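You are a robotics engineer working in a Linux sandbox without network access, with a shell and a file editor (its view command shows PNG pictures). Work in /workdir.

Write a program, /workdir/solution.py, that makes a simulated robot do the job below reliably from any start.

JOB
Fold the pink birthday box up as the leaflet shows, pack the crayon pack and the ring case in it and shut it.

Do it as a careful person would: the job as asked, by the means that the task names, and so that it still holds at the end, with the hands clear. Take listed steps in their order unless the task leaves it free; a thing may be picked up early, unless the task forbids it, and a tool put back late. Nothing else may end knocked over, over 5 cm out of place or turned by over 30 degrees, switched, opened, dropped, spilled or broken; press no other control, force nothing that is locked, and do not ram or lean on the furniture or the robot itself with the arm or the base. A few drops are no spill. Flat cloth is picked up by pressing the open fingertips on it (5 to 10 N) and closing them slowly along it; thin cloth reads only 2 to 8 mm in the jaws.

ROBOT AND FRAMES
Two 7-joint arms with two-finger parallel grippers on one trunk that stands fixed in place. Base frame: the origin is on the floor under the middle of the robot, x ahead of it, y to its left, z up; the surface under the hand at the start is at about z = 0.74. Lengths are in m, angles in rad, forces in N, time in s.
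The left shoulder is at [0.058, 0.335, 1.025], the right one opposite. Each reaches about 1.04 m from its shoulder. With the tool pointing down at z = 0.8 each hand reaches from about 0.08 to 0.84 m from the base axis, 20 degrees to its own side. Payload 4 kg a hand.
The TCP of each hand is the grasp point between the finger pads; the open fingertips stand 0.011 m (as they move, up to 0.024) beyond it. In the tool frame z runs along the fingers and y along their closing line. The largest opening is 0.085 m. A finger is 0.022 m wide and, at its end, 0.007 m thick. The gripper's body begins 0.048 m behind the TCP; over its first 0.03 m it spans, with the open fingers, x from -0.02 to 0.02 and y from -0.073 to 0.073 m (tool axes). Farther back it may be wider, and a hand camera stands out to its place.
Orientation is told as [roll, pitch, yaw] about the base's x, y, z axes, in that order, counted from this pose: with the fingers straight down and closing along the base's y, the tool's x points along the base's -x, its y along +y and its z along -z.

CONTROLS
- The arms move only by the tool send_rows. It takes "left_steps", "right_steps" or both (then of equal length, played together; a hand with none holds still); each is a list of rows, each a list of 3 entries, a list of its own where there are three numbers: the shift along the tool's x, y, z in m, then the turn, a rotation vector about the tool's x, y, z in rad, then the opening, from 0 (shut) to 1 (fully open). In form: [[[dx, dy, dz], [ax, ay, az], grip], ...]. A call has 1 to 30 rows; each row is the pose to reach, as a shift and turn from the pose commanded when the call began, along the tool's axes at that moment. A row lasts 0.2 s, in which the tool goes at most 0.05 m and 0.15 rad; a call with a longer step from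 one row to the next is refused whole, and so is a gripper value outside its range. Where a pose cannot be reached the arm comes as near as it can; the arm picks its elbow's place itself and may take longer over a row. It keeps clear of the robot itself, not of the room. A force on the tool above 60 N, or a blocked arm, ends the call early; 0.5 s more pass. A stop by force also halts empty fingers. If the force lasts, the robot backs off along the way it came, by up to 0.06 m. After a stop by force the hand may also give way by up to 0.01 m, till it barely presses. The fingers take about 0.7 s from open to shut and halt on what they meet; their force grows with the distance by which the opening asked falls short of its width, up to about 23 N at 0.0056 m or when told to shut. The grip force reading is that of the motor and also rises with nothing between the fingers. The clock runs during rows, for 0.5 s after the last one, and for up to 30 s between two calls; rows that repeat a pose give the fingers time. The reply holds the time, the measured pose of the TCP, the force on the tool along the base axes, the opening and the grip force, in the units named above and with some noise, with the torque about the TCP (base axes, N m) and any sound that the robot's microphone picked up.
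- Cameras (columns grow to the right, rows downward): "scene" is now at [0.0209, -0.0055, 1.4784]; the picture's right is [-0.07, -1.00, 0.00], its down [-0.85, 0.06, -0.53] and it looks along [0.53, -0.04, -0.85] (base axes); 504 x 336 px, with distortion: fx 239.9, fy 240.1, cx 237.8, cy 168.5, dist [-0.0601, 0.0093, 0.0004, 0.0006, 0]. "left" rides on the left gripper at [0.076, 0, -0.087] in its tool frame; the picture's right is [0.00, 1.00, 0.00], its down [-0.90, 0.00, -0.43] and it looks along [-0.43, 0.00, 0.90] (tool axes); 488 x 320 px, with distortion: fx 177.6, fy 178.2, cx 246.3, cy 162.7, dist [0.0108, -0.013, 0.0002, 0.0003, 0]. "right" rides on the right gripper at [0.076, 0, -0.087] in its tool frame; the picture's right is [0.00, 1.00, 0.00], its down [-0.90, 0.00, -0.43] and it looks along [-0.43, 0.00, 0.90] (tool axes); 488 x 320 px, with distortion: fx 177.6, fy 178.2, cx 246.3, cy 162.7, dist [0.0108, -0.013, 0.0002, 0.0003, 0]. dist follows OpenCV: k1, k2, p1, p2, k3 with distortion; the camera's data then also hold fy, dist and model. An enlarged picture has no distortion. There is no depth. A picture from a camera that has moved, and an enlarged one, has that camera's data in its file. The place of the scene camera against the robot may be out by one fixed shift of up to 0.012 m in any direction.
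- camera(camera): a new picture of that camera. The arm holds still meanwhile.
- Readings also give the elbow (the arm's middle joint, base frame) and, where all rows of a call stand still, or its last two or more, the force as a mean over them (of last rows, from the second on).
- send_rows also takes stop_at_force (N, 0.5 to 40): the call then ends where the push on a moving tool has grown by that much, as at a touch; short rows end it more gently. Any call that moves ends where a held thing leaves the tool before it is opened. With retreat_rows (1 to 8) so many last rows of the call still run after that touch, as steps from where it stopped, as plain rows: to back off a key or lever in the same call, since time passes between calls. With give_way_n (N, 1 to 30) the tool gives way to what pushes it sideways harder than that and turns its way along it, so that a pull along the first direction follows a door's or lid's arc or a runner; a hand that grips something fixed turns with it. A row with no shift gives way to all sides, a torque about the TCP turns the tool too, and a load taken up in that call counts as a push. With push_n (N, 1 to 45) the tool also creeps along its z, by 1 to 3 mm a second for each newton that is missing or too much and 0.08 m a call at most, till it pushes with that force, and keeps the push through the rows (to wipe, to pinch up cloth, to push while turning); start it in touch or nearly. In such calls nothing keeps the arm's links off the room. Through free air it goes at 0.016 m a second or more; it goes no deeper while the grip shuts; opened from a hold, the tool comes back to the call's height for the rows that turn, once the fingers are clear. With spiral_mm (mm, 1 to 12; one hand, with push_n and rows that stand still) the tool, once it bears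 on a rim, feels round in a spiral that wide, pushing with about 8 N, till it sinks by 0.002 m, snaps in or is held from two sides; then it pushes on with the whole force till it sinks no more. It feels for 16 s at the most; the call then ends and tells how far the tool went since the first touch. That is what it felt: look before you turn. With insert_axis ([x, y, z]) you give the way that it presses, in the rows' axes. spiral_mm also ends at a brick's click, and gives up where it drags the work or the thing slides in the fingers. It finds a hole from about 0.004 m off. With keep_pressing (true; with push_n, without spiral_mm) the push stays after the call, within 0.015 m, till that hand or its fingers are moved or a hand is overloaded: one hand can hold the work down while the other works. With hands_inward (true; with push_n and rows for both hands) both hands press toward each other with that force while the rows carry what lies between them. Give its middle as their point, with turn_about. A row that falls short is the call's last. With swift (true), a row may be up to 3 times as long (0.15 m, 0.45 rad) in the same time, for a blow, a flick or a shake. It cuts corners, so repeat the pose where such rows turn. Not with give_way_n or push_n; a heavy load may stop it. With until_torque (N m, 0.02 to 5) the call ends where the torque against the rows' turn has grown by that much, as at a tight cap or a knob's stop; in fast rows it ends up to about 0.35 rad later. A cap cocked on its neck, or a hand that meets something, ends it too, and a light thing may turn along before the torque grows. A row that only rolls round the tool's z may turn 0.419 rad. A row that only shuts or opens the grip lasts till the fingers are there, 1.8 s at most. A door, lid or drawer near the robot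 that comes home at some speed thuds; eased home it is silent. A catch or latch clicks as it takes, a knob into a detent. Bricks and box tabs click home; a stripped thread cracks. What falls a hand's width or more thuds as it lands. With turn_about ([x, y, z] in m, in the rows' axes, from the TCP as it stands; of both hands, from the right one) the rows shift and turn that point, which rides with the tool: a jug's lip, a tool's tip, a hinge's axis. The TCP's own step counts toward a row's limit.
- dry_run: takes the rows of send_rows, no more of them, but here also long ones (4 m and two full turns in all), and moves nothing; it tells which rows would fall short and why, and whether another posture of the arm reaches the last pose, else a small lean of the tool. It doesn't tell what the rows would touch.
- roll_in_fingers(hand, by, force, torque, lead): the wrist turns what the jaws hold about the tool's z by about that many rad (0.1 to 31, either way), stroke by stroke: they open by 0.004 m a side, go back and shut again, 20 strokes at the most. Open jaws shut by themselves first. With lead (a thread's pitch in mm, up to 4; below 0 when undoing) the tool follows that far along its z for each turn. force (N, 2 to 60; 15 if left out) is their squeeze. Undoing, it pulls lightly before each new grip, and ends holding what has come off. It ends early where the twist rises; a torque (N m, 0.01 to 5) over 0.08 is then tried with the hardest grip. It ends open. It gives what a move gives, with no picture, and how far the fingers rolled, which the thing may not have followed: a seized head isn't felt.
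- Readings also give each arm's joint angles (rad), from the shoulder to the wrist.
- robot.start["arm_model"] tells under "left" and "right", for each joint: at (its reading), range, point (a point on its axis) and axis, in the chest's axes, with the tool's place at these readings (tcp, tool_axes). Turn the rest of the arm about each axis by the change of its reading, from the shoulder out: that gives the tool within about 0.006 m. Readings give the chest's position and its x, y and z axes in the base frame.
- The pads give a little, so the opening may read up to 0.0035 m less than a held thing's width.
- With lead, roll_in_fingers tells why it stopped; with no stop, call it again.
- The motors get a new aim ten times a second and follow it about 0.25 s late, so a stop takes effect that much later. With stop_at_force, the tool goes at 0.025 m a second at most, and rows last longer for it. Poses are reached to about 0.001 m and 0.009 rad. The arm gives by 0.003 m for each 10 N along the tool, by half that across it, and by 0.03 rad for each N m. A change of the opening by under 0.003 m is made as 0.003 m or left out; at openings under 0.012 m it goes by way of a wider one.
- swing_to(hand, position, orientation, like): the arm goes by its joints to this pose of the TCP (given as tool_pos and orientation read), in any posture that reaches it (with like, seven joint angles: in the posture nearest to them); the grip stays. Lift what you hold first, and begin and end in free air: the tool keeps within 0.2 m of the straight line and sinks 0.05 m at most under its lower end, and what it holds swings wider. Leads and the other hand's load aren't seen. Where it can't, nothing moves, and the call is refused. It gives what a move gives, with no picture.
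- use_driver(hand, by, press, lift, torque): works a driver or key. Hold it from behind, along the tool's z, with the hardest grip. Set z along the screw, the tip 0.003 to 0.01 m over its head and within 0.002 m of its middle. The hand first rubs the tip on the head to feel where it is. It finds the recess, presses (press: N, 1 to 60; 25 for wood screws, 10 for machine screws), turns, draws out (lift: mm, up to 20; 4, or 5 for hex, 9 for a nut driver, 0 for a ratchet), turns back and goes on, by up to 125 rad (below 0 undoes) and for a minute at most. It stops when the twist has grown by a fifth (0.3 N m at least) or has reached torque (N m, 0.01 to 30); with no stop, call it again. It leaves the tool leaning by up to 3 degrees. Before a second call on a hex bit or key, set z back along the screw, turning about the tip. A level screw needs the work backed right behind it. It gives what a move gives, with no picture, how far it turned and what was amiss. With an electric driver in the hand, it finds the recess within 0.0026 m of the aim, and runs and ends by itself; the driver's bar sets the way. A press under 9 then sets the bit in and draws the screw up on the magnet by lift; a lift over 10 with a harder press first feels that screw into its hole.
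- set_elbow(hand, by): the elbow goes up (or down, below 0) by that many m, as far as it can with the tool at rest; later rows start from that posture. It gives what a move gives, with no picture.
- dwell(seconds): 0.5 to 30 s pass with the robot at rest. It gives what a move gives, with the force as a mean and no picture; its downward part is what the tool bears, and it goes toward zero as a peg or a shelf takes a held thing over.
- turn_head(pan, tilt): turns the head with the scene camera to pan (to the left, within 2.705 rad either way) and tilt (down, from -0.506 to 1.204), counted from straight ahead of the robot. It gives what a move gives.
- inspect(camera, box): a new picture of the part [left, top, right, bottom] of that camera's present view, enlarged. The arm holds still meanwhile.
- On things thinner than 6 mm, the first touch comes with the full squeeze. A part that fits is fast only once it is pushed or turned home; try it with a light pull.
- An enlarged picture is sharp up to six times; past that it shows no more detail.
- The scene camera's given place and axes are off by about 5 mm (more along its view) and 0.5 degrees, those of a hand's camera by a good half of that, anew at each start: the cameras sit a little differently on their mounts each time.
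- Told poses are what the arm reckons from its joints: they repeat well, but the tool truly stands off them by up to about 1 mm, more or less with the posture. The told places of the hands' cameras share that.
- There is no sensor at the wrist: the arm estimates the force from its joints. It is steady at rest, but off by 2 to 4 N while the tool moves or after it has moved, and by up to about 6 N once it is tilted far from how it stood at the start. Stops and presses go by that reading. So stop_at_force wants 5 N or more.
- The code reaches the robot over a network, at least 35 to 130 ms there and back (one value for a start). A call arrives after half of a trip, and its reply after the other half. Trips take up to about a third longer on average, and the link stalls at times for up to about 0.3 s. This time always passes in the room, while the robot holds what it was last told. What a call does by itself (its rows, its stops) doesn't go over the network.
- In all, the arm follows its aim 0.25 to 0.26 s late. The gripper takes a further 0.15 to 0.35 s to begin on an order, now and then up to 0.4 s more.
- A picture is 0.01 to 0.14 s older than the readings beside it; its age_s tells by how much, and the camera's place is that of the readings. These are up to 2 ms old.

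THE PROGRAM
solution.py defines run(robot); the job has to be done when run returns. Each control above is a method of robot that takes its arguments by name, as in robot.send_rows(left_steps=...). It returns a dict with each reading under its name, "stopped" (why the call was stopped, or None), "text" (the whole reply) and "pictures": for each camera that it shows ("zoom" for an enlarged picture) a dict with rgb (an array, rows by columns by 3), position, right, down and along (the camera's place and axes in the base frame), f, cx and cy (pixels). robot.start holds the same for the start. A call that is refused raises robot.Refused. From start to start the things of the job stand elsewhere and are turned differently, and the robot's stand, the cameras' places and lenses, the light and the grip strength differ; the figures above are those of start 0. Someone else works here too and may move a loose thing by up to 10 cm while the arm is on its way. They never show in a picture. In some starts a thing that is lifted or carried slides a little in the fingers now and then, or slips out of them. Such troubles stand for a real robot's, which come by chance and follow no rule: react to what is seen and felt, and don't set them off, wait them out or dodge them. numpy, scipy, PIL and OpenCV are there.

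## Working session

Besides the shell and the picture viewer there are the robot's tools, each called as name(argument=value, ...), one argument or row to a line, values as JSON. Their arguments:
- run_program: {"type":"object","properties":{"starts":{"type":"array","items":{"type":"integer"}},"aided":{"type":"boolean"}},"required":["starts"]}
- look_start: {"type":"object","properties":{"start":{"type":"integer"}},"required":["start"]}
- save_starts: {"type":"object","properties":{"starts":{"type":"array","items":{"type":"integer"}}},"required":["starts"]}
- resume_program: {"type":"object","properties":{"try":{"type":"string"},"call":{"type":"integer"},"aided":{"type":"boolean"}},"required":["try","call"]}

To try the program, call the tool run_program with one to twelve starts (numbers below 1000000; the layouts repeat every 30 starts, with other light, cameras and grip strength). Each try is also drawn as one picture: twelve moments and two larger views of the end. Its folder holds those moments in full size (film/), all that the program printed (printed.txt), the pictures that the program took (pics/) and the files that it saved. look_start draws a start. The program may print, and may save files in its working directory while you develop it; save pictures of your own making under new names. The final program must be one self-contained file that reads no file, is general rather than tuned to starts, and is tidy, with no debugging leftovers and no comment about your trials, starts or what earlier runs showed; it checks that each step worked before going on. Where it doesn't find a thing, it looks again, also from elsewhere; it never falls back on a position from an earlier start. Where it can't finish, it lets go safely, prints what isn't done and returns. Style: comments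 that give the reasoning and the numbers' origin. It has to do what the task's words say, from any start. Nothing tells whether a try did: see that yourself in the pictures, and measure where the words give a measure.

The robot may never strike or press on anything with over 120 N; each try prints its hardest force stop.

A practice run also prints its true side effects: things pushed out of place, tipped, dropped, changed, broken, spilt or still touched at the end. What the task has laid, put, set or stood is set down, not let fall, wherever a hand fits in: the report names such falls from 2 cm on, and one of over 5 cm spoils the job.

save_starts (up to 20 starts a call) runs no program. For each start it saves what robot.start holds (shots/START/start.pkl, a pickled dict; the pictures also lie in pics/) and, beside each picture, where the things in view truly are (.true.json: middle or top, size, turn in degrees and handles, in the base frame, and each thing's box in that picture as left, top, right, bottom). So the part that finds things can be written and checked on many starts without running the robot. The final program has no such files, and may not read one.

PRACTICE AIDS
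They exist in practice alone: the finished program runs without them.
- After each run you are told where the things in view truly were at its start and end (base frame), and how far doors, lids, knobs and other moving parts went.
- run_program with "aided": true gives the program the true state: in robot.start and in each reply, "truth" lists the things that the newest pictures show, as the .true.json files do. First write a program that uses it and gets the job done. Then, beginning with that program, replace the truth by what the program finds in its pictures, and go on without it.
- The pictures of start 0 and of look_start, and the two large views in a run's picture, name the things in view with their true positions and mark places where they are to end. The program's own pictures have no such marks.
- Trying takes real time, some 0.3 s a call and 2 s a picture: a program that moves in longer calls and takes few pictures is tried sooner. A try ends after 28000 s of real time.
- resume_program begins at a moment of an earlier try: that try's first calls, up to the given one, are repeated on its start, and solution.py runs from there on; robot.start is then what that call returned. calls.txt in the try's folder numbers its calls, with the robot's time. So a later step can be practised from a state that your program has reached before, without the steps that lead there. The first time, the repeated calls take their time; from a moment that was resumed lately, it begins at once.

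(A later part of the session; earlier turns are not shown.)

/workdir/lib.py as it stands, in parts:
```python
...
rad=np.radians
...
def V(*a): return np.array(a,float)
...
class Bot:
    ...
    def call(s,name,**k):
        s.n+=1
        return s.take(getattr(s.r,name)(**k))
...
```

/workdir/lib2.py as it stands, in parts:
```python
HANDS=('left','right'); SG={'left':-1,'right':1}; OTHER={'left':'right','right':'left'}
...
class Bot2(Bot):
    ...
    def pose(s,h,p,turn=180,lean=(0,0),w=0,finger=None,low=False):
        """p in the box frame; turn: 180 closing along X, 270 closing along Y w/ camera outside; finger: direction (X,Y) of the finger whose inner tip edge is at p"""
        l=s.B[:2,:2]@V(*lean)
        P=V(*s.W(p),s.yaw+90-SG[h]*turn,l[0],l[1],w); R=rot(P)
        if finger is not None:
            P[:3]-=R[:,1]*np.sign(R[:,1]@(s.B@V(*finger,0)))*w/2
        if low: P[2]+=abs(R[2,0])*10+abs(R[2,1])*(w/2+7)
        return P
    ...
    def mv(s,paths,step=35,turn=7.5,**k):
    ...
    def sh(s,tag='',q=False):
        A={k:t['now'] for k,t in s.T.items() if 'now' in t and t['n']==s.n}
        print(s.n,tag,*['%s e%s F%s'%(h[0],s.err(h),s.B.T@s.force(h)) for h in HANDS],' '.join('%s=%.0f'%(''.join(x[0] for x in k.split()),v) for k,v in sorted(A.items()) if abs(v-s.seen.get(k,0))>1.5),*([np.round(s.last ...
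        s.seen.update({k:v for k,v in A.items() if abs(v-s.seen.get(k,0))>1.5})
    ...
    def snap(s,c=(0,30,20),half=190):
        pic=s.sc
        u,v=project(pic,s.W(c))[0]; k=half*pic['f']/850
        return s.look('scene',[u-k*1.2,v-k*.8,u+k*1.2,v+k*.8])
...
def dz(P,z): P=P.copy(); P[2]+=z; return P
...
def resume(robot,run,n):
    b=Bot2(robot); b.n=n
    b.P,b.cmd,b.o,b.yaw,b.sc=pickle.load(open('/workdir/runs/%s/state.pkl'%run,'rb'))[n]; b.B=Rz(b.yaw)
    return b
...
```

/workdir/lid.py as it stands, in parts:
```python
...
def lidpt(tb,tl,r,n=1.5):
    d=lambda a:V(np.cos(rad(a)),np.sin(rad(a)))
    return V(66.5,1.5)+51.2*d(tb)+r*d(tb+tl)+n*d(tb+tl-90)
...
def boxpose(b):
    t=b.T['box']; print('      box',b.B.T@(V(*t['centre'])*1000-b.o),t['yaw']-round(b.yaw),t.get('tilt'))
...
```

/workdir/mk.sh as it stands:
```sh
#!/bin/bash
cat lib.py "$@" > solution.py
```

```bash
cd /workdir; cat front.py lid.py e9.py; cat runs/036_start21/printed.txt | tail -60
```

```text
def chain(t1,t2,r,n=0.,share=.5):
    "Y,z of the point at r along the inner wall and n off its outer face side"
    d=lambda a:V(-np.cos(rad(a)),np.sin(rad(a)))
    a=t1+t2
    return V(-66.5,1.5)+51.1*d(t1)+6.8*d(t1+t2*share)+r*d(a)+n*V(-np.sin(rad(a)),-np.cos(rad(a)))
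def front1(b,h='right',X=6):
    o=OTHER[h]; out=V(0,-1); hp=hold(b,o,[SG[o]*0,44],w=0,lean=20,depth=14,back=12)
    def yz(y,z,w=85,lean=3.5): return b.pose(h,[X,y,z],270,out*lean,w,finger=out)
    def at(t1,t2,r,w=85,n=1.5,lean=3.5,z0=0,share=.5):
        y,z=chain(t1,t2,r,n,share)
        return yz(y,z+z0,w,lean)
    A=at(0,0,48.6+7,z0=-1.2)
    b.mv({o:hp[0],h:[dz(A,90),dz(A,12)]}); b.mv({o:hp[1],h:[A,A]},step=7)
    b.mv({h:[at(0,0,42.6,z0=-1.2)]},step=5); b.sh('bite')
    b.mv({h:[at(0,a,42.6) for a in (2,5,9,14,20,27,35,43)]+[yz(-147,35),yz(-137,37),yz(-126,36)]},step=8); b.sh('up')
    b.mv({h:[yz(-126,26,w,0) for w in np.linspace(85,8,14)]+[yz(-123.5,26,0,0)]*4},step=8); b.sh('pinch'); print(b.last[h+'_width'])
    b.mv({h:[at(a,90-a,20,0,0,0,share=.2) for a in range(10,91,10)]+[yz(-63,79,0,0)]},step=10); b.sh('raised')
    b.call('dwell',seconds=3); b.sh('held')
    P=b.P[h].copy(); P[6]=12
    b.mv({h:[P]*3+[at(90,5,24,w,lean=0,share=.2) for w in (20,28,36,44)]+[at(90,20,30,44,lean=0,share=.2)]},step=10); b.sh('open')
    for t in (45,65,85,100,115):
        r=b.mv({h:[at(90,u,30,44,lean=0,share=.2) for u in (t-8,t)]},step=8); b.sh(t)
        if b.force(h)[2]>25: break
    b.call('dwell',seconds=3); b.sh('held')
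    b.snap()
    b.mv({h:[at(*t,30,44,lean=0,share=.2) for t in ((90,90),(80,70),(60,60),(40,50))]},step=15); b.sh('rel')
def front2(b,h='right',X=6):
    def two(L,w,lean):
        return b.pose(h,[X,*L],270,(0,-lean),w,finger=(0,1))
    def outer(p,w,lean):
        return two(V(*p)-7*V(np.cos(rad(lean)),np.sin(rad(lean))),w,lean)
    w=36; l=20
    b.mv({h:[b.up(h,115),outer((-125,115),w,l),outer((-125,72),w,l)]}); b.sh('behind',1)
    for t in ((50,65,26),(70,70,26),(85,80,26),(90,90,30)):
        b.mv({h:[outer(chain(*t,1.5,.2),w,l)]},step=10); b.sh(t)
    b.snap()
    for tot,w,l in ((180,32,15),(195,32,12),(210,31,8),(225,28,4),(240,22,0),(255,16,0),(268,10,0),(270,0,0)):
        L=chain(90,tot-90,26,1.5)
        if w==0: L=V(-63.1,L[1])
        r=b.mv({h:[two(L,w,l)]*3},step=10); b.sh(tot); print('   w',b.last[h+'_width'],[v for k,v in r.items() if 'sound' in k])
        if b.force(h)[2]>35: break
    b.snap()
    P=b.P[h].copy(); P[6]=25
    b.mv({h:[P]*3+[dz(P,80)]},step=15); b.sh('rel'); b.snap()
def fold_flap(b,h,hinge,out,length,end,turn,holdpose,bite=6.0,wait=4,lean1=20,back_to=75,inset=11):
    out=V(*out); o=OTHER[h]
    def dzp(d,z,lean=3.5,w=85): return b.pose(h,[*(V(*hinge)+out*d),z],turn,out*lean,w,finger=out)
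    def at(a,r,lean=3.5,w=85,n=0.,z0=0.):
        a=rad(a); return dzp(r*np.cos(a)+n*np.sin(a),z0+r*np.sin(a)+n*(1-np.cos(a)),lean,w)
    A=at(0,length+7,z0=-1.2)
    b.mv({o:holdpose[0],h:[dz(A,90),dz(A,12)]}); b.mv({o:holdpose[1],h:[A,A]},step=7)
    b.mv({h:[at(0,length-bite,z0=-1.2)]},step=5); b.sh('bite')
    b.mv({h:[at(a,length-bite) for a in (2,5,9,14,20,27,35,42,42)]},step=8); b.sh('lift')
    b.mv({h:[at(30,length+2),at(15,length+7),dzp(length+7,3)]},step=12); b.sh('off')
    L=[dzp(length*np.cos(rad(a))+1.5*np.sin(rad(a))-np.interp(a,[30,75],[4,0]),max(3,length*np.sin(rad(a))+1.5-inset),3.5,np.interp(a,[65,100],[85,30])) for a in range(18,82,9)]
    b.mv({h:L},step=8); b.sh('up')
    L=[at(a,length-inset,np.interp(a,[80,130],[3.5,lean1]),np.interp(a,[65,100],[85,30]),1.5) for a in list(np.arange(90,end,9))+[end]]
    b.mv({h:L+[L[-1]]*int(wait*5)},step=12); b.sh('bent')
    back=[at(a,length-inset,lean1,30,1.5) for a in np.arange(end-20,back_to+5,-20)]+[at(back_to,length-inset+2,lean1,30,1.5)]
    b.mv({h:back+[dz(back[-1],30)]},step=20); b.sh('rel')
def lidpt(tb,tl,r,n=1.5):
    d=lambda a:V(np.cos(rad(a)),np.sin(rad(a)))
    return V(66.5,1.5)+51.2*d(tb)+r*d(tb+tl)+n*d(tb+tl-90)
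def lid1(b,h='right',X=20):
    o=OTHER[h]; out=V(0,1)
    yz=lambda p,lean=3.5,w=85: b.pose(h,[X,*p],270,out*lean,w,finger=out)
    T=lambda z: b.pose(o,[SG[o]*68,-65,z],270,(SG[o]*30,0),0,low=True)
    A=yz((250,-1.2))
    b.mv({o:[b.up(o,130),T(130),T(66)],h:[b.up(h,100),dz(A,90),dz(A,12)]}); b.mv({o:[T(47)],h:[A,A]},step=7); b.sh('hold',1)
    b.mv({h:[yz((236,-1.2))]},step=5); b.sh('bite')
    b.mv({h:[yz(lidpt(0,a,118,1)) for a in (1,3,6,10,15,20,25,30,35,40,46,46,46,46)]},step=10); b.sh('lift')
    b.mv({h:[yz(lidpt(0,35,124)),yz(lidpt(0,20,130)),yz(lidpt(0,10,133)),yz((251,3),12)]},step=15); b.sh('off')
    b.snap((0,100,40))
    for tb,tl in ((0,8),(3,14),(10,17),(20,20),(30,24),(40,28),(50,32),(60,35),(70,38),(80,42),(87,48),(88,55),(88,62)):
        a=tb+tl; lean=12
        if a<90-lean: p=lidpt(tb,tl,124.3)-15*V(np.sin(rad(lean)),np.cos(rad(lean)))-V(np.interp(a,[30,75],[4,0]),0)
        else: p=lidpt(tb,tl,109.3)
        b.mv({h:[yz(p,lean,np.interp(a,[95,130],[85,30]))]},step=12); b.sh((tb,tl))
    b.snap((0,30,60))
    b.mv({o:[T(70),b.pose(o,[SG[o]*150,-65,100],270,(SG[o]*20,0),0)]}); b.sh('unheld')
    for tb,tl in ((88,68),(88,74),(88,80),(89,85),(90,90),(90,94)):
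        b.mv({h:[yz(lidpt(tb,tl,109.3),12,30)]},step=6); b.sh((tb,tl))
    b.call('dwell',seconds=3)
    b.mv({h:[dz(b.P[h],15)]},step=5); b.sh('rel')
    b.mv({h:[dz(b.P[h],100),b.pose(h,[SG[h]*160,0,170],270,w=30)]}); b.call('dwell',seconds=5); b.snap((0,30,40),130); b.sh('end')
def lid2(b,h='right',X=10):
    o=OTHER[h]; s=SG[h]
    T=lambda z: b.pose(o,[SG[o]*70,-65,z],270,(SG[o]*30,0),0,low=True)
    def wing(a,w,t=20): return b.pose(h,[s*77,*lidpt(a,0,75,-t)],180,(0,15-a),w)
    b.mv({o:[b.up(o,130),T(130),T(66)],h:[b.up(h,110),dz(wing(0,36),90),wing(0,36,55)]}); b.mv({o:[T(47)],h:[wing(0,36)]},step=9); b.sh('hold',1)
    b.mv({h:[wing(0,0)]*4}); b.sh('pinch'); print(b.last[h+'_width'])
    b.mv({h:[wing(a,0) for a in range(3,64,6)]+[wing(63,0)]*10},step=15); b.sh('raised',1)
    b.mv({h:[wing(a,0) for a in (56,48,40,34)]+[wing(34,36)]*4+[wing(34,36,70)]},step=15); b.sh('rel')
def lid3(b,h='right',X=25):
    o=OTHER[h]; s=SG[h]
    T=lambda z: b.pose(o,[SG[o]*70,-65,z],270,(SG[o]*30,0),0,low=True)
    def at(p,lean):
        l=rad(lean); return b.pose(h,[X,*(V(*p)+11*V(np.cos(l),-np.sin(l)))],180,(s*np.interp(p[0],[50,150],[0,20]),lean),0)
    for tb,tl,r,lean in ((38,12,0,14),(46,19,94,16),(55,25,75,20),(64,28,50,25),(76,29,35,25),(88,32,32,20),(90,45,50,10),(90,60,72,0),(90,68,82,0),(90,75,90,0),(90,82,96,0),(90,90,100,0),(90,93,100,0)):
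        p=lidpt(tb,tl,r) if r else lidpt(tb,tl,124.3)-30*V(np.sin(rad(lean)),np.cos(rad(lean)))
        b.mv({h:[at(p,lean)]},step=10); b.sh((tb,tl,r))
        if np.linalg.norm(b.force(h))>22: break
        if tl==60:
            b.mv({o:[T(70),b.pose(o,[SG[o]*150,-45,100],270,(SG[o]*10,0),0)]}); b.sh('unheld'); b.snap((0,30,60))
    b.call('dwell',seconds=3)
    b.mv({h:[dz(b.P[h],15)]},step=5); b.sh('rel')
    b.mv({h:[dz(b.P[h],120),b.pose(h,[SG[h]*160,0,190],180,w=0)]}); b.call('dwell',seconds=5); b.snap((0,30,40),130); b.sh('end')
def boxpose(b):
    t=b.T['box']; print('      box',b.B.T@(V(*t['centre'])*1000-b.o),t['yaw']-round(b.yaw),t.get('tilt'))
def lid4(b,h='right',X=-15):
    o=OTHER[h]; s=SG[h]
    def T(z,y=-69): return b.pose(o,[SG[o]*15,y,z],270,(SG[o]*27,-14),0,low=True)
    def at(p,lean,X=X):
        l=rad(lean); return b.pose(h,[X,*(V(*p)+11*V(np.cos(l),-np.sin(l)))],180,(s*np.interp(p[0],[0,50,150],[15,5,20]),lean),0)
    b.mv({o:[dz(b.P[o],25),T(70)]}); b.mv({o:[T(45)]},step=6); b.sh('hold',1); boxpose(b)
    for tb,tl,r,lean,X in ((38,12,0,14,25),(46,19,94,16,25),(55,25,75,20,15),(64,28,50,25,0),(76,29,35,25,-12),(90,20,32,22,-12),(90,35,36,15,-12),(90,50,50,10,-12),(90,60,60,8,-12),(90,68,65,8,-12),(90,75,68,8,-12),(90,82,70,8,-12),(90,90,70,8,-12),(90,94,70,8,-12)):
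        p=lidpt(tb,tl,r) if r else lidpt(tb,tl,124.3)-30*V(np.sin(rad(lean)),np.cos(rad(lean)))
        P=at(p,lean,X)
        if tl>=60: P[2]+=2
        b.mv({h:[P]},step=10); b.sh((tb,tl,r)); boxpose(b)
        if np.linalg.norm(b.force(h))>22: break
        if tl==68:
            b.snap((0,0,60),130)
            b.mv({o:[T(62,-80),b.pose(o,[SG[o]*150,-45,100],270,(SG[o]*10,0),0)]}); b.sh('unheld'); b.snap((0,0,60),130)
    b.call('dwell',seconds=3)
    b.mv({h:[dz(b.P[h],15)]},step=5); b.sh('rel')
    b.mv({h:[dz(b.P[h],120),b.pose(h,[SG[h]*160,0,190],180,w=0)]}); b.call('dwell',seconds=5); b.snap((0,30,40),130); b.sh('end'); boxpose(b)
def near(a,to,period): return to+(a-to+period/2)%period-period/2
def pack(b,h,name,at,turn,width,period,tipz):
    t=b.T[name]; Q=b.pose(h,[*at,tipz+3],turn,w=0)
    P=V(t['centre'][0]*1000,t['centre'][1]*1000,740+tipz,near(t['yaw'],Q[3],period),0,0,82)
    b.mv({h:[b.up(h,120),dz(P,110),P]}); 
    P[6]=Q[6]=width-6
    d=ext(P[6])-ext(width)
    b.mv({h:[dz(P,-d)]*5}); b.sh('grip',1); print(b.last[h+'_width'],b.last[h+'_gripper_force'])
    b.mv({h:[dz(P,68),dz(Q,65),dz(Q,10)]},step=25); b.mv({h:[dz(Q,-d-0.5)]},step=4); b.sh('down',1)
    Q[6]=width+9
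    b.mv({h:[Q]*4+[dz(Q,100),b.pose(h,[SG[h]*160,0,130],turn,w=0)]}); b.snap()
    print(name,b.B.T@(V(*b.T[name]['centre'])*1000-b.o),b.T[name]['yaw']-b.yaw)
def shift(b,h,to,yaw):
    P=b.pose(h,[0,-63,34],270,w=34)
    b.mv({h:[b.up(h,130),dz(P,100),P]}); P[6]=0; b.mv({h:[P]*5}); b.sh('pinch',1)
    b.o=V(*to,740); b.yaw=yaw; b.B=Rz(yaw)
    Q=b.pose(h,[0,-63,34],270,w=0)
    b.mv({h:[Q]},step=12,turn=4); b.sh('moved',1); Q[6]=40; b.mv({h:[Q]*4+[dz(Q,100),b.pose(h,[SG[h]*160,0,130],270,w=0)]}); b.snap(); boxpose(b)
def lid5(b,h='right',X=-50):
    o=OTHER[h]; s=SG[h]
    T=lambda z: b.pose(o,[SG[o]*70,-65,z],270,(SG[o]*30,0),0,low=True)
    def wing(a,w,t=20): return b.pose(h,[s*77,*lidpt(a,0,75,-t)],180,(0,15-a),w)
    b.mv({o:[b.up(o,130),T(130),T(66)],h:[b.up(h,110),dz(wing(0,36),90),wing(0,36,55)]}); b.mv({o:[T(46)],h:[wing(0,36)]},step=9); b.sh('hold',1)
    b.mv({h:[wing(0,0)]*4}); b.sh('pinch'); print(b.last[h+'_width'])
    b.mv({h:[wing(a,0) for a in range(3,64,6)]+[wing(63,0)]*10},step=15); b.sh('raised',1)
    b.mv({h:[wing(a,0) for a in (56,48,40,34)]+[wing(34,36)]*4+[wing(34,36,70)]},step=15); b.sh('rel')
    def at(p,lean,X=X,side=15):
        l=rad(lean); return b.pose(h,[s*X,*(V(*p)+11*V(np.cos(l),-np.sin(l)))],180,(s*side,lean),0)
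    b.mv({h:[at((190,160),0,40),at((245,140),10,0),at((238,45),18,0)]}); b.sh('behind',1)
    for tb,tl,r,lean,x in ((30,3,0,20,0),(43,5,0,22,0),(55,7,94,25,-15),(64,10,75,25,-30),(73,10,50,25,X),(83,10,35,25,X),(90,15,32,25,X),(90,30,32,22,X),(90,45,32,18,X),(90,60,32,15,X)):
        p=lidpt(tb,tl,r) if r else lidpt(tb,tl,124.3)-30*V(np.sin(rad(lean)),np.cos(rad(lean)))
        b.mv({h:[at(p,lean,x,15 if tb<80 else 8)]},step=10); b.sh((tb,tl,r)); boxpose(b)
        if np.linalg.norm(b.force(h))>22: return
def lid6(b,h='right',X=-50):
    o=OTHER[h]; s=SG[h]
    T=lambda z: b.pose(o,[SG[o]*70,-65,z],270,(SG[o]*30,0),0,low=True)
    def K(tl,lean=15):
        l=rad(lean); p=lidpt(90,tl,32)
        if tl+lean>90: return b.pose(h,[s*X,p[0],p[1]+11*np.sin(l)+1],180,(s*8,lean),0)
        return b.pose(h,[s*X,*(V(*p)+11*V(np.cos(l),-np.sin(l)))],180,(s*8,lean),0)
    G=lambda y,z,x=35: b.pose(o,[-s*x,y-7.5,z+4],270,(-s*25,-20),0)
    b.mv({o:[T(62),G(-110,75,75),G(-105,125,60),G(-70,125)]},step=15); b.sh('unheld',1); boxpose(b); b.look(o)
    for y,z in ((-68,105),(-62,92),(-55,80),(-52,68)):
        b.mv({o:[G(y,z)]},step=6); b.sh((y,z)); boxpose(b)
    b.look(o)
    for tl in (65,70,75,80):
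        b.mv({h:[K(tl,12)],o:[G(-52,62)]},step=3); b.sh(tl); boxpose(b)
    b.look(o)
    b.mv({o:[G(-80,70),b.pose(o,[SG[o]*150,-45,100],270,(SG[o]*10,0),0)]},step=15); b.sh('away'); boxpose(b)
    P=b.pose(h,[s*X,35,54],180,(0,0),0)
    for z in (3,0,-4,-8):
        b.mv({h:[dz(P,z)]},step=3); b.sh(z)
    b.call('dwell',seconds=3)
    b.mv({h:[dz(b.P[h],20)]},step=5); b.sh('rel')
    b.mv({h:[dz(b.P[h],120),b.pose(h,[SG[h]*160,0,190],180,w=0)]}); b.call('dwell',seconds=10); b.snap((0,30,40),130); b.sh('end'); boxpose(b)
def run(robot):
    b=resume(robot,'035_start21',109); b.snap()
    P=b.P['right'].copy(); P[:3]+=b.B@V(0,30,0); P[4:6]=0
    b.mv({'right':[P]})
    b.mv({h:[b.up(h,120),b.pose(h,[SG[h]*150,100,140],270,w=0)] for h in HANDS}); b.snap(); b.frame(); print(b.o,b.yaw); b.sh('flap',1)
    pack(b,'right','crayon pack',(25,4),180,55,180,5)
    pack(b,'left','ring case',(-36,3),270,50,90,8)
    shift(b,'right',(400,10),-118)
    lid5(b); lid6(b)
121 grip l e[ 0.6 -0.2  0.5] F[-1.1 -1.   1. ] r e[ 0.5  0.5 -0.4] F[-1.6 -0.5  0.1]  [ 0.1  0.8 -0.2  1.8  0.2  0.6 -1.9] [ 0.1  0.4 -0.6  2.   0.3  0.8 -0.6]
0.0502 19.6
123 down l e[0.3 0.2 1.1] F[-0.1 -1.5  2.7] r e[ 0.6  0.5 -0.4] F[-1.5 -0.4  0.4]  [ 0.7  0.7 -0.1  2.   0.1  0.5 -2.7] [ 0.1  0.4 -0.6  2.   0.3  0.8 -0.6]
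ring case [-36.   3.  16.] 90.5
127 pinch l e[ 0.4 -0.1 -0.7] F[-0.8 -1.1  0. ] r e[0.  0.8 0.1] F[ 0.3 -0.4  0.1]  [ 0.5  0.2 -0.2  2.2  0.1  0.7 -2.4] [ 0.9  0.6 -0.2  2.   0.2  0.5 -2.5]
128 moved l e[ 0.3  0.1 -0.7] F[-0.  -1.5  0. ] r e[-0.7  0.8  0.1] F[-0.2 -0.1  0.4] iw=103 [ 0.5  0.2 -0.2  2.2  0.1  0.7 -2.4] [ 1.   0.7  0.2  1.8 -0.1  0.7 -2.8]
      box [1.3 1.8 1. ] 0.0 0
132 hold l e[0.4 1.5 6.8] F[-1.2 -2.6 20.6] r e[-0.1  0.8  0.1] F[-0.7 -1.5 -0.1] wt=76 [-0.2  0.7 -0.6  2.  -0.2  0.6 -1.2] [ 0.2  0.9 -0.1  1.4 -0.1  1.1 -0.7]
133 pinch l e[0.3 1.4 6.7] F[-1.4 -2.5 20.7] r e[0.3 0.5 0.4] F[ 0.  -0.1  0.2] rlw=90
0.0026
135 raised l e[-0.9  1.3  6.5] F[-2.3 -2.5 19.5] r e[1.3 1.1 0. ] F[1.7 6.1 0.8] bw=59 l=4 [-0.2  0.7 -0.6  2.  -0.2  0.6 -1.2] [ 1.7  0.8  0.9  2.1  0.6  0.5 -2.1]
136 rel l e[-0.6  1.6  6.4] F[-1.5 -2.1 19.6] r e[0.3 0.7 0.5] F[-1.   1.3  0.1] bw=23 l=-0
137 behind l e[-0.6  1.7  6.4] F[-1.4 -2.3 19.8] r e[0.  0.7 0.6] F[0.5 0.5 1.3]  [-0.2  0.7 -0.6  2.  -0.2  0.6 -1.2] [ 0.1  1.  -0.1  1.1 -0.3  1.1 -0.5]
138 (30, 3, 0) l e[-0.6  1.7  6.3] F[-1.4 -2.1 19.4] r e[0.1 0.9 0.6] F[ 0.2 -0.8 -0.1] bw=32 l=2
      box [1.3 1.8 2. ] 0.0 0
139 (43, 5, 0) l e[-0.6  1.7  6.3] F[-1.3 -2.  19.5] r e[0.  1.1 1.2] F[-0.3 -0.9 -0.8] bw=44 l=4
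      box [1.3 1.8 2. ] 0.0 0
140 (55, 7, 94) l e[-0.6  1.6  6.3] F[-1.4 -2.2 19.2] r e[-0.1  1.1  0.9] F[-0.4 -1.4 -0.6] bw=56 l=7
      box [1.3 1.8 2. ] 0.0 0
141 (64, 10, 75) l e[-0.6  1.7  6.3] F[-1.4 -2.2 19.3] r e[-0.   0.4  0.3] F[-0.5  0.3  0.2] bw=66
      box [1.3 1.8 2. ] 0.0 0
142 (73, 10, 50) l e[-0.7  1.8  6.3] F[-1.3 -2.  18.9] r e[0.  0.3 0.3] F[0.3 0.5 0.6] bw=76
      box [1.3 1.8 2. ] 0.0 0
143 (83, 10, 35) l e[-0.7  1.8  6.2] F[-1.1 -2.  18.7] r e[-0.1  1.2  0.5] F[-0.1  0.3  0.6] bw=85
      box [1.3 1.8 1. ] 0.0 0
144 (90, 15, 32) l e[-0.6  1.7  6.2] F[-1.5 -2.1 19.4] r e[0.  2.9 1.1] F[0.3 2.8 1.8] bw=90 l=12
      box [1.3 1.8 2. ] 0.0 0
145 (90, 30, 32) l e[-0.6  1.7  6.2] F[-1.4 -1.6 19. ] r e[-0.1  2.7  0.9] F[-0.4  2.4  1.8] l=27
      box [1.3 1.8 2. ] 0.0 0
146 (90, 45, 32) l e[-0.6  1.5  6.2] F[-2.1 -1.9 19.8] r e[-0.2  2.8  1.4] F[0.7 3.3 2.3] l=41
      box [1.3 1.8 2. ] 0.0 0
147 (90, 60, 32) l e[-0.6  1.7  6.2] F[-1.6 -1.7 18.3] r e[-0.   2.3  1.4] F[-0.8  2.6  2. ] l=56
      box [1.3 1.8 1. ] 0.0 0
148 unheld l e[ 0.5  0.4 -0.6] F[-0.3 -1.1  0.8] r e[-0.3  0.5  1.5] F[0.1 0.2 2.8]  [-0.4  0.5 -1.   2.3 -0.4  0.2 -1.1] [ 0.5  0.8 -0.1  1.5 -0.3  0.9 -0.9]
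      box [2.2 0.1 1. ] 0.0 0
150 (-68, 105) l e[ 0.5  0.2 -0.2] F[-1.2  0.3  1.6] r e[-0.4  0.6  0.7] F[ 0.  -0.2  1.9] lfe=90 lf=56
      box [2.2 0.1 1. ] 0.0 0
151 (-62, 92) l e[ 0.1  0.2 -0.5] F[ 0.1 -1.7  2.3] r e[-0.2  0.9  0.2] F[0.2 0.3 0.3] l=59 lf=76
      box [2.2 0.1 1. ] 0.0 0
152 (-55, 80) l e[ 0.1  0.5 -0.8] F[-1.2 -1.3  2.4] r e[-0.4  1.   0.4] F[0.2 0.5 0.1] bw=85 l=67 lf=86
      box [2.2 0.1 1. ] 0.0 0
153 (-52, 68) l e[ 0.5  0.2 -0.4] F[-0.5 -2.4  2.2] r e[-0.3  0.8  0.5] F[ 0.2 -0.2  0.1] l=72 lf=82
      box [3.  7.2 1. ] -1.0 0
155 65 l e[ 0.2 -0.5 -0.5] F[-0.3 -0.6  1.7] r e[-0.5  1.2  1.2] F[-0.7 -0.5  1.7] l=74
      box [2.5 8.1 1. ] -2.0 0
156 70 l e[ 0.2 -0.7 -0.4] F[-0.2 -1.   1.6] r e[-0.6  1.9  2.5] F[0.1 0.6 4. ] lf=79
      box [2.5 8.1 1. ] -2.0 0
157 75 l e[ 0.2 -0.8 -0.2] F[-0.4 -1.9  2. ] r e[-0.6  2.4  4. ] F[1.4 1.6 5.9] l=76 lf=77
      box [2.5 8.1 1. ] -2.0 0
158 80 l e[ 0.1 -1.5 -0.3] F[-0.7 -3.8  2.4] r e[-0.8  6.2  3.3] F[-0.2  5.5  5. ] bw=90 l=71 lf=83
      box [2.5 8.1 1. ] -2.0 0
160 away l e[-0.1 -0.2 -0.6] F[-0.3 -0.6  0. ] r e[-0.1  0.9  1. ] F[0.2 0.  3.4] l=75 lf=54
      box [3.4 6.3 1. ] -1.0 0
161 3 l e[ 0.  -0.2 -1. ] F[ 0.1 -1.3  0. ] r e[-0.8  1.2  2.6] F[ 0.2 -0.1  3.1] l=82
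162 0 l e[ 0.1 -0.2 -0.9] F[ 0.1 -1.3  0. ] r e[-0.9  1.   3.8] F[-0.3 -0.7  5.8] l=84 lf=44
163 -4 l e[ 0.1 -0.3 -0.9] F[ 0.1 -1.3  0. ] r e[-1.1  1.1  6.6] F[ 1.3 -0.9 10.7] lf=35
164 -8 l e[ 0.3 -0.3 -0.8] F[ 0.1 -1.3  0. ] r e[-0.8  1.1  9.7] F[ 3.2 -1.4 16.9] l=87 lf=23
166 rel l e[ 0.1 -0.2 -0.9] F[ 0.1 -1.3  0. ] r e[-0.4  1.   0.7] F[-0.4  0.7  0.2] l=76 lf=36
169 end l e[ 0.1 -0.2 -1. ] F[-0.1 -1.4  0.4] r e[ 0.1  0.7 -0.4] F[-1.5  0.   0.5] l=52 lf=40 rbe=89
      box [2.5 5.9 1. ] -1.0 0
```

```bash
cd /workdir; ls v pics start0/pics runs/036_start21 runs/036_start21/pics | head -120; cat shots/21/pics/000_scene.true.json | head -150
```

```text
pics:

runs/036_start21:
calls.txt
film
film.png
pics
printed.txt
solution.py
state.pkl

runs/036_start21/pics:
145_zoom.json
145_zoom.png
148_zoom.json
148_zoom.png
155_zoom.json
155_zoom.png
162_zoom.json
162_zoom.png
168_zoom.json
168_zoom.png
189_left.json
189_left.png
194_left.json
194_left.png
199_left.json
199_left.png
210_zoom.json
210_zoom.png

start0/pics:
000_left.json
000_left.png
000_right.json
000_right.png
000_scene.json
000_scene.png

v:
a.png
all0.png
all1.png
all2.png
b.png
leaf.png
m.png
r1.png
r2.png
top.png
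{"time_s": 0.0, "things": [{"name": "pink birthday box", "centre": [0.436, 0.011, 0.741], "size": [0.163, 0.133, 0.003], "yaw": -81.0, "tilt": 0, "foot_top_z": [0.74, 0.743], "box": [197, 161, 257, 208]}, {"name": "crayon pack", "centre": [0.588, -0.187, 0.748], "size": [0.092, 0.055, 0.017], "yaw": 174.0, "tilt": 0, "foot_top_z": [0.74, 0.757], "box": [273, 129, 291, 153]}, {"name": "pink birthday box inside", "top": [0.438, 0.012, 0.743], "size": [0.136, 0.096], "yaw": -81.0}, {"name": "ring case", "centre": [0.516, 0.233, 0.753], "size": [0.05, 0.05, 0.026], "yaw": -3.0, "tilt": 0, "foot_top_z": [0.74, 0.766], "box": [148, 156, 166, 172]}, {"name": "pink birthday box right side", "centre": [0.453, -0.094, 0.741], "moves": "turns", "axis": [-0.99, -0.16, 0.0], "pivot": [0.449, -0.069, 0.741], "now": -0.0, "shut_open": [90.0, 0.0], "box": [247, 159, 272, 196]}, {"name": "pink birthday box right front ear", "centre": [0.362, -0.109, 0.741], "handles": [[0.339, -0.108, 0.741]], "moves": "turns", "axis": [-0.16, 0.99, 0.0], "pivot": [0.391, -0.105, 0.741], "now": -0.0, "shut_open": [90.0, 0.0], "box": [258, 192, 276, 214]}, {"name": "pink birthday box left side", "centre": [0.42, 0.117, 0.741], "moves": "turns", "axis": [0.99, 0.16, 0.0], "pivot": [0.424, 0.092, 0.741], "now": -0.0, "shut_open": [90.0, 0.0], "box": [182, 171, 203, 210]}, {"name": "pink birthday box right back ear", "centre": [0.544, -0.08, 0.741], "handles": [[0.565, -0.072, 0.741]], "moves": "turns", "axis": [0.16, -0.99, 0.0], "pivot": [0.516, -0.085, 0.741], "now": 0.0, "shut_open": [90.0, 0.0], "box": [244, 146, 261, 161]}, {"name": "pink birthday box left back ear", "centre": [0.51, 0.132, 0.741], "handles": [[0.534, 0.125, 0.741]], "moves": "turns", "axis": [0.16, -0.99, 0.0], "pivot": [0.482, 0.128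, 0.741], "now": 0.0, "shut_open": [90.0, 0.0], "box": [181, 157, 196, 174]}, {"name": "pink birthday box left front ear", "centre": [0.328, 0.103, 0.741], "handles": [[0.307, 0.089, 0.741]], "moves": "turns", "axis": [-0.16, 0.99, 0.0], "pivot": [0.357, 0.108, 0.741], "now": -0.0, "shut_open": [90.0, 0.0], "box": [187, 207, 205, 228]}, {"name": "pink birthday box front wall", "centre": [0.345, -0.003, 0.741], "moves": "turns", "axis": [-0.16, 0.99, 0.0], "pivot": [0.371, 0.001, 0.741], "now": -0.0, "shut_open": [90.0, 0.0], "box": [203, 197, 261, 224]}, {"name": "pink birthday box wall top", "centre": [0.317, -0.008, 0.741], "moves": "turns", "axis": [-0.16, 0.99, 0.0], "pivot": [0.32, -0.007, 0.741], "now": -0.0, "shut_open": [90.0, 0.0], "box": [207, 212, 260, 225]}, {"name": "pink birthday box back wall", "centre": [0.528, 0.026, 0.741], "moves": "turns", "axis": [0.16, -0.99, 0.0], "pivot": [0.502, 0.022, 0.741], "now": -0.0, "shut_open": [90.0, 0.0], "box": [195, 148, 247, 170]}, {"name": "pink birthday box inner wall", "centre": [0.289, -0.012, 0.741], "handles": [[0.272, -0.015, 0.741]], "moves": "turns", "axis": [-0.16, 0.99, 0.0], "pivot": [0.314, -0.008, 0.741], "now": -0.0, "shut_open": [90.0, 0.0], "box": [208, 214, 264, 242]}, {"name": "pink birthday box right lid wing", "centre": [0.632, -0.055, 0.741], "handles": [[0.646, -0.069, 0.741]], "moves": "turns", "axis": [-0.99, -0.16, 0.0], "pivot": [0.626, -0.036, 0.741], "now": 0.0, "shut_open": [90.0, 0.0], "box": [234, 123, 251, 148]}, {"name": "pink birthday box left lid wing", "centre": [0.601, 0.135, 0.741], "handles": [[0.611, 0.153, 0.741]], "moves": "turns", "axis": [0.99, 0.16, 0.0], "pivot": [0.601, 0.116, 0.741], "now": 0.0, "shut_open": [90.0, 0.0], "box": [181, 130, 196, 156]}]}
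```

```bash
cd /workdir; python mont.py v/m.png 2 1.5 runs/036_start21/pics/189_left.png runs/036_start21/pics/194_left.png runs/036_start21/pics/199_left.png runs/036_start21/pics/210_zoom.png; cat mont.py
```

```text
import sys
from PIL import Image, ImageDraw
import os
def mont(out,cols,files,scale=1.0):
    ims=[Image.open(f).convert('RGB') for f in files]
    w=int(max(i.size[0] for i in ims)*scale);h=int(max(i.size[1] for i in ims)*scale)
    W=Image.new('RGB',(w*cols,h*((len(ims)+cols-1)//cols)))
    for k,i in enumerate(ims):
        i=i.resize((int(i.size[0]*scale),int(i.size[1]*scale)),Image.LANCZOS)
        ImageDraw.Draw(i).text((2,2),os.path.basename(files[k])[:-4],fill=(255,255,0))
        W.paste(i,((k%cols)*w,(k//cols)*h))
    W.save(out)
if __name__=='__main__':
    mont(sys.argv[1],int(sys.argv[2]),sys.argv[4:],float(sys.argv[3]))
```

View /workdir/v/m.png

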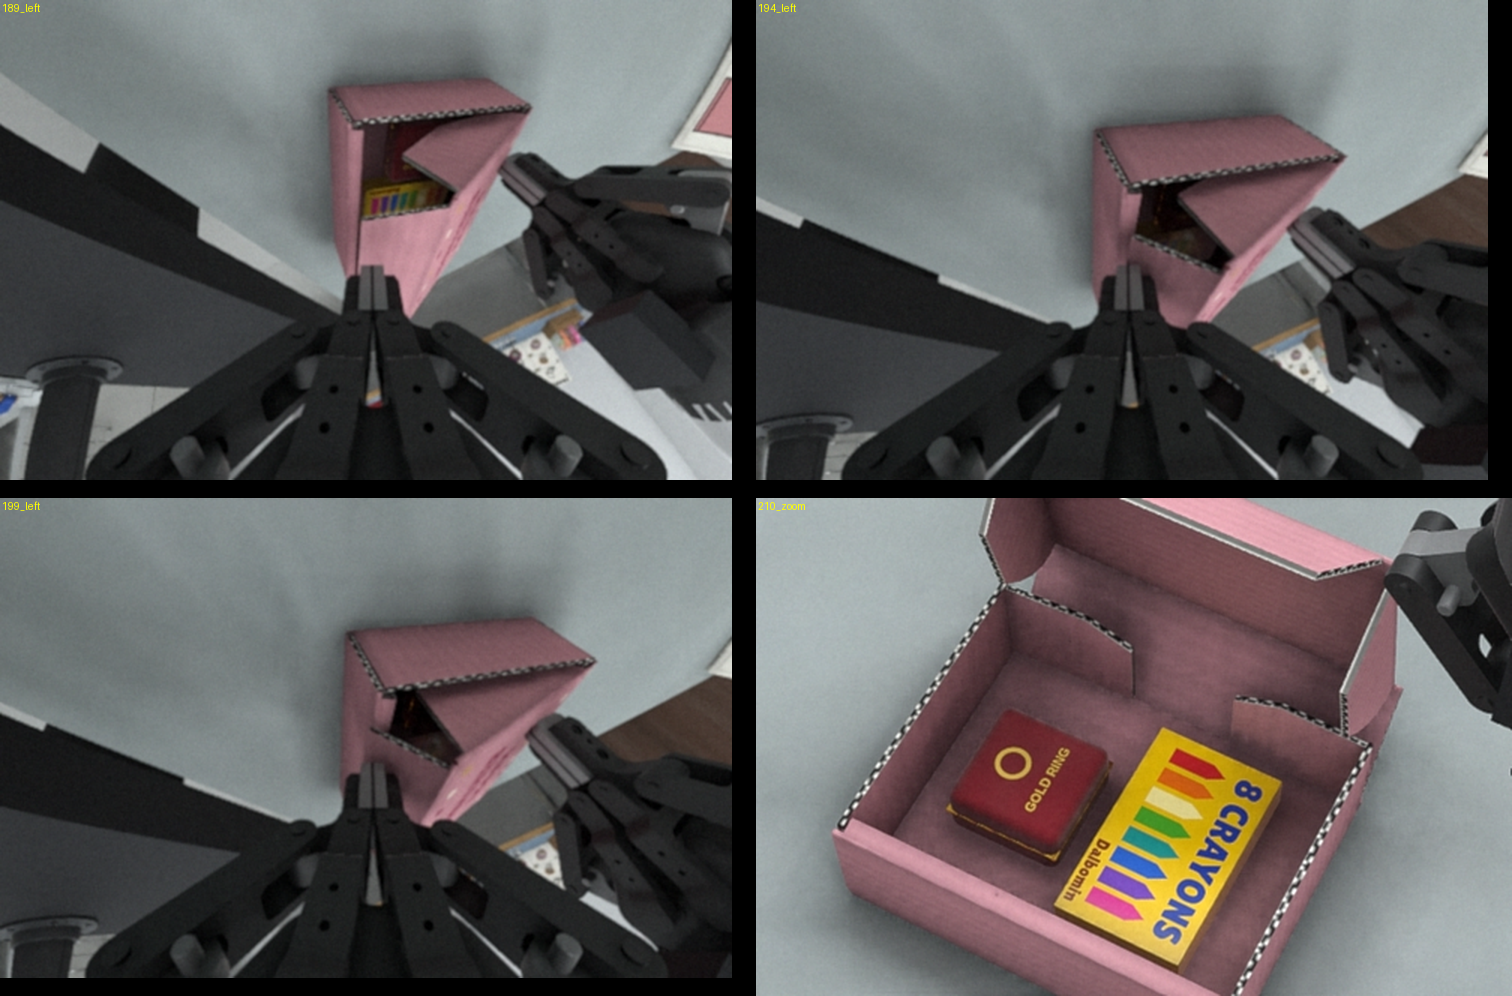

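View /workdir/v/leaf.png

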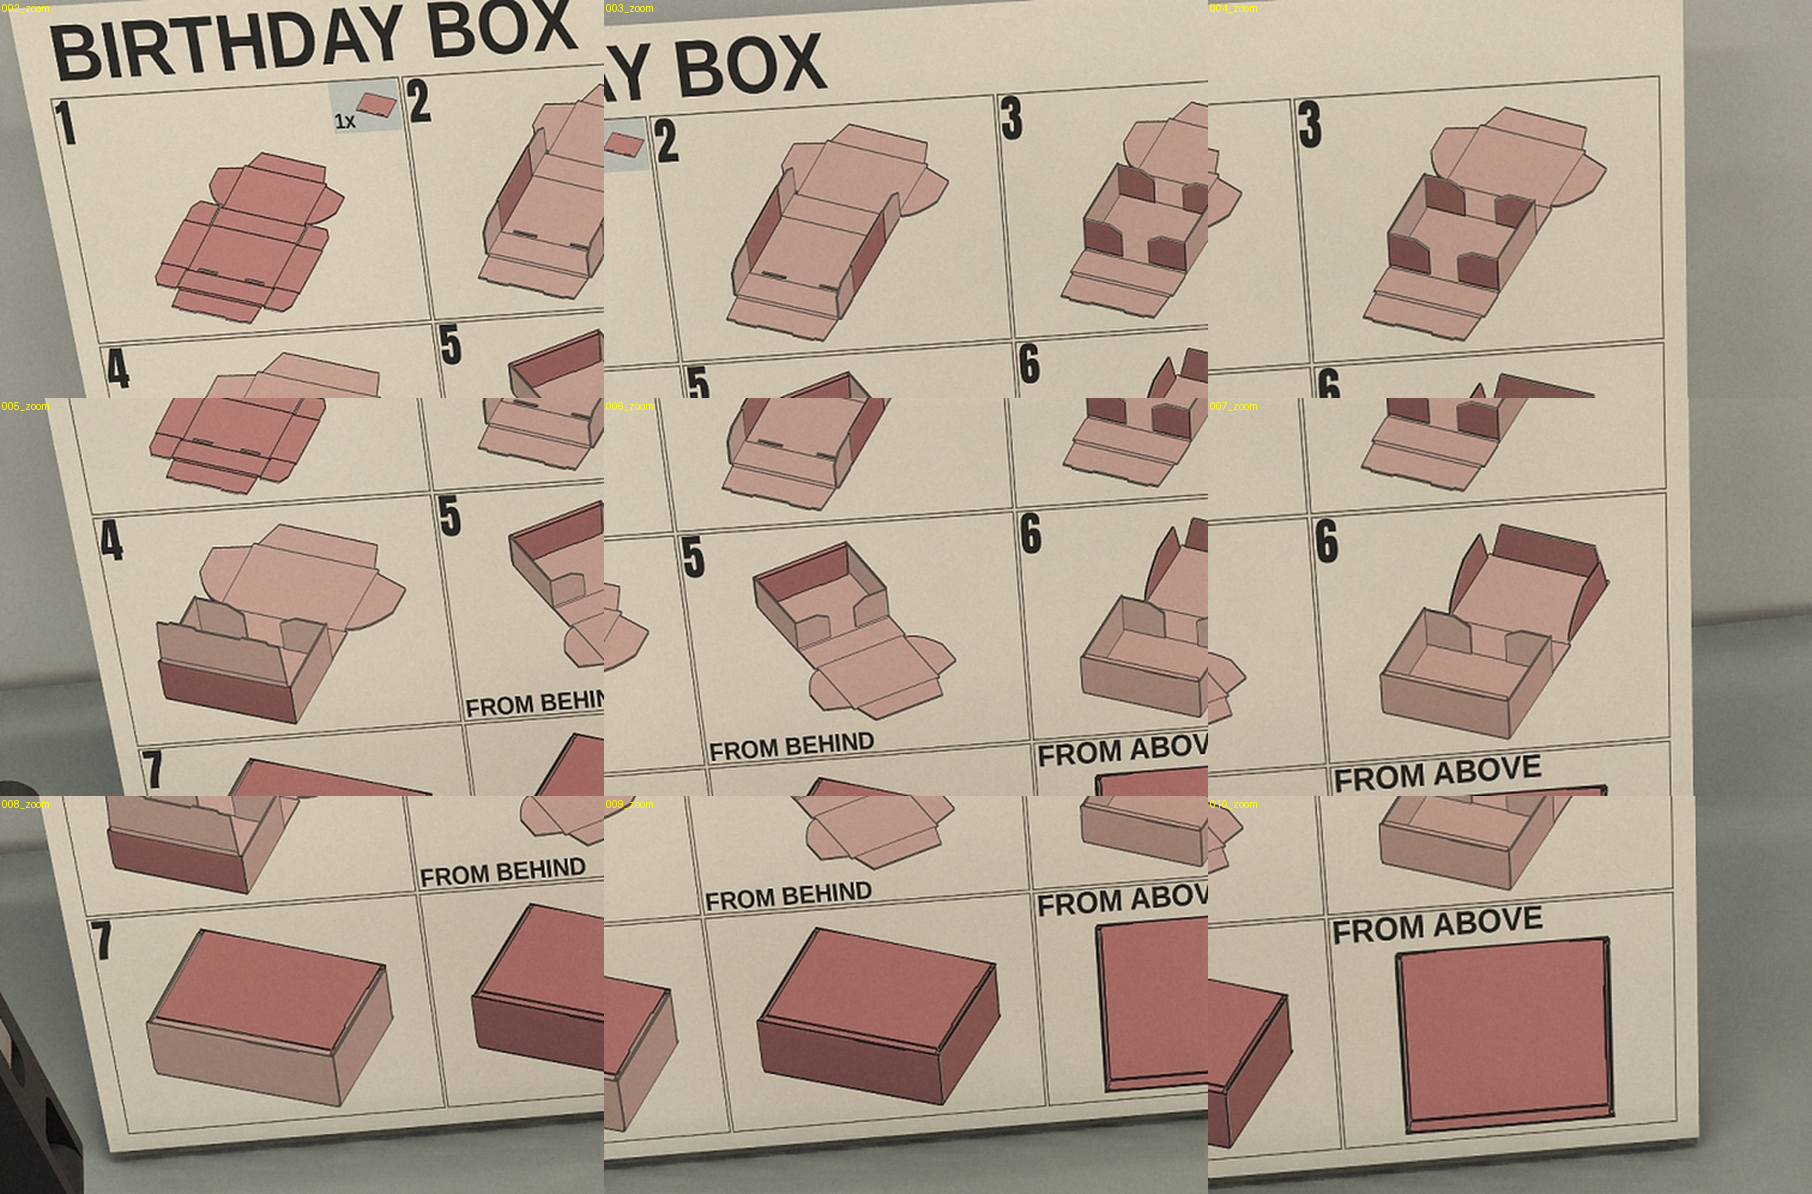

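```bash
cd /workdir; cat >> lid.py <<'E'
def lid7(b,h='right',X=-50,rest=56,tl0=62):
    o=OTHER[h]; s=SG[h]
    T=lambda z: b.pose(o,[SG[o]*70,-65,z],270,(SG[o]*30,0),0,low=True)
    def K(tl,r=7,press=0):
        p=lidpt(90,tl,r); return b.pose(h,[s*X,p[0],p[1]-press],180,(0,90-tl),0)
    b.mv({h:[K(tl0,20,-1),K(tl0,8,0)]},step=5); b.sh('slid'); boxpose(b)
    b.mv({h:[K(tl0,8,12)]},step=4); b.sh('pressed',1); boxpose(b)
    G=lambda y,z,x=30: b.pose(o,[-s*x,y-11,z],180,(-s*0,0),0)
    def ft(tl,f): return lidpt(90,tl,122.8,0)+42.5*V(np.cos(rad(90+tl+f)),np.sin(rad(90+tl+f)))
    y,z=ft(tl0,rest)
    b.mv({o:[T(62),b.pose(o,[-s*75,-120,80],270,(-s*20,0),0),G(y-20,z-10)]},step=15); b.sh('unheld',1); boxpose(b)
    for f in list(range(rest,100,8))+[101]:
        y,z=ft(tl0,f)
        b.mv({o:[G(y-1.5,max(z-10,58))]},step=6); b.sh(f); boxpose(b)
    b.snap((0,0,60),130)
    for tl in (66,70,74,78):
        b.mv({h:[K(tl,8,15)],o:[G(-56,58)]},step=3,turn=2); b.sh(tl); boxpose(b)
    b.snap((0,0,60),130)
    b.mv({o:[G(-80,62),G(-80,110)]},step=15); b.sh('away'); boxpose(b)
    P=b.pose(o,[-s*30,-35,54],180,(-s*15,-15),0,low=True)
    b.mv({o:[dz(P,55),dz(P,25)],h:[K(78,8,-10),K(60,-20,-40)]},step=8); b.sh('over')
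    for z in (15,8,3,0,-3):
        b.mv({o:[dz(P,z)]},step=3); b.sh(z)
    b.call('dwell',seconds=3)
    b.mv({o:[dz(b.P[o],20)]},step=5); b.sh('rel')
    b.mv({k:[dz(b.P[k],60),b.pose(k,[SG[k]*170,40,150],180,w=0)] for k in HANDS}); b.call('dwell',seconds=10); b.snap((0,30,40),130); b.sh('end'); boxpose(b)
E
cat > e9.py <<'E'
def run(robot):
    b=resume(robot,'036_start21',147); b.snap()
    lid7(b)
E
./mk.sh lib2.py front.py lid.py e9.py; grep -n "" runs/036_start21/calls.txt | sed -n '140,152p' | cut -c1-150; tail -3 runs/036_start21/calls.txt | cut -c1-150
```

```text
140:140 321.8 s send_rows
141:141 323.2 s send_rows
142:142 324.7 s send_rows
143:143 325.8 s send_rows
144:144 326.8 s send_rows
145:145 327.5 s send_rows
146:146 328.3 s send_rows
147:147 329.0 s send_rows
148:148 332.6 s send_rows
149:149 332.6 s camera
150:150 334.0 s send_rows
151:151 335.2 s send_rows
152:152 336.3 s send_rows
167 356.8 s send_rows
168 367.4 s dwell
169 367.4 s inspect
```

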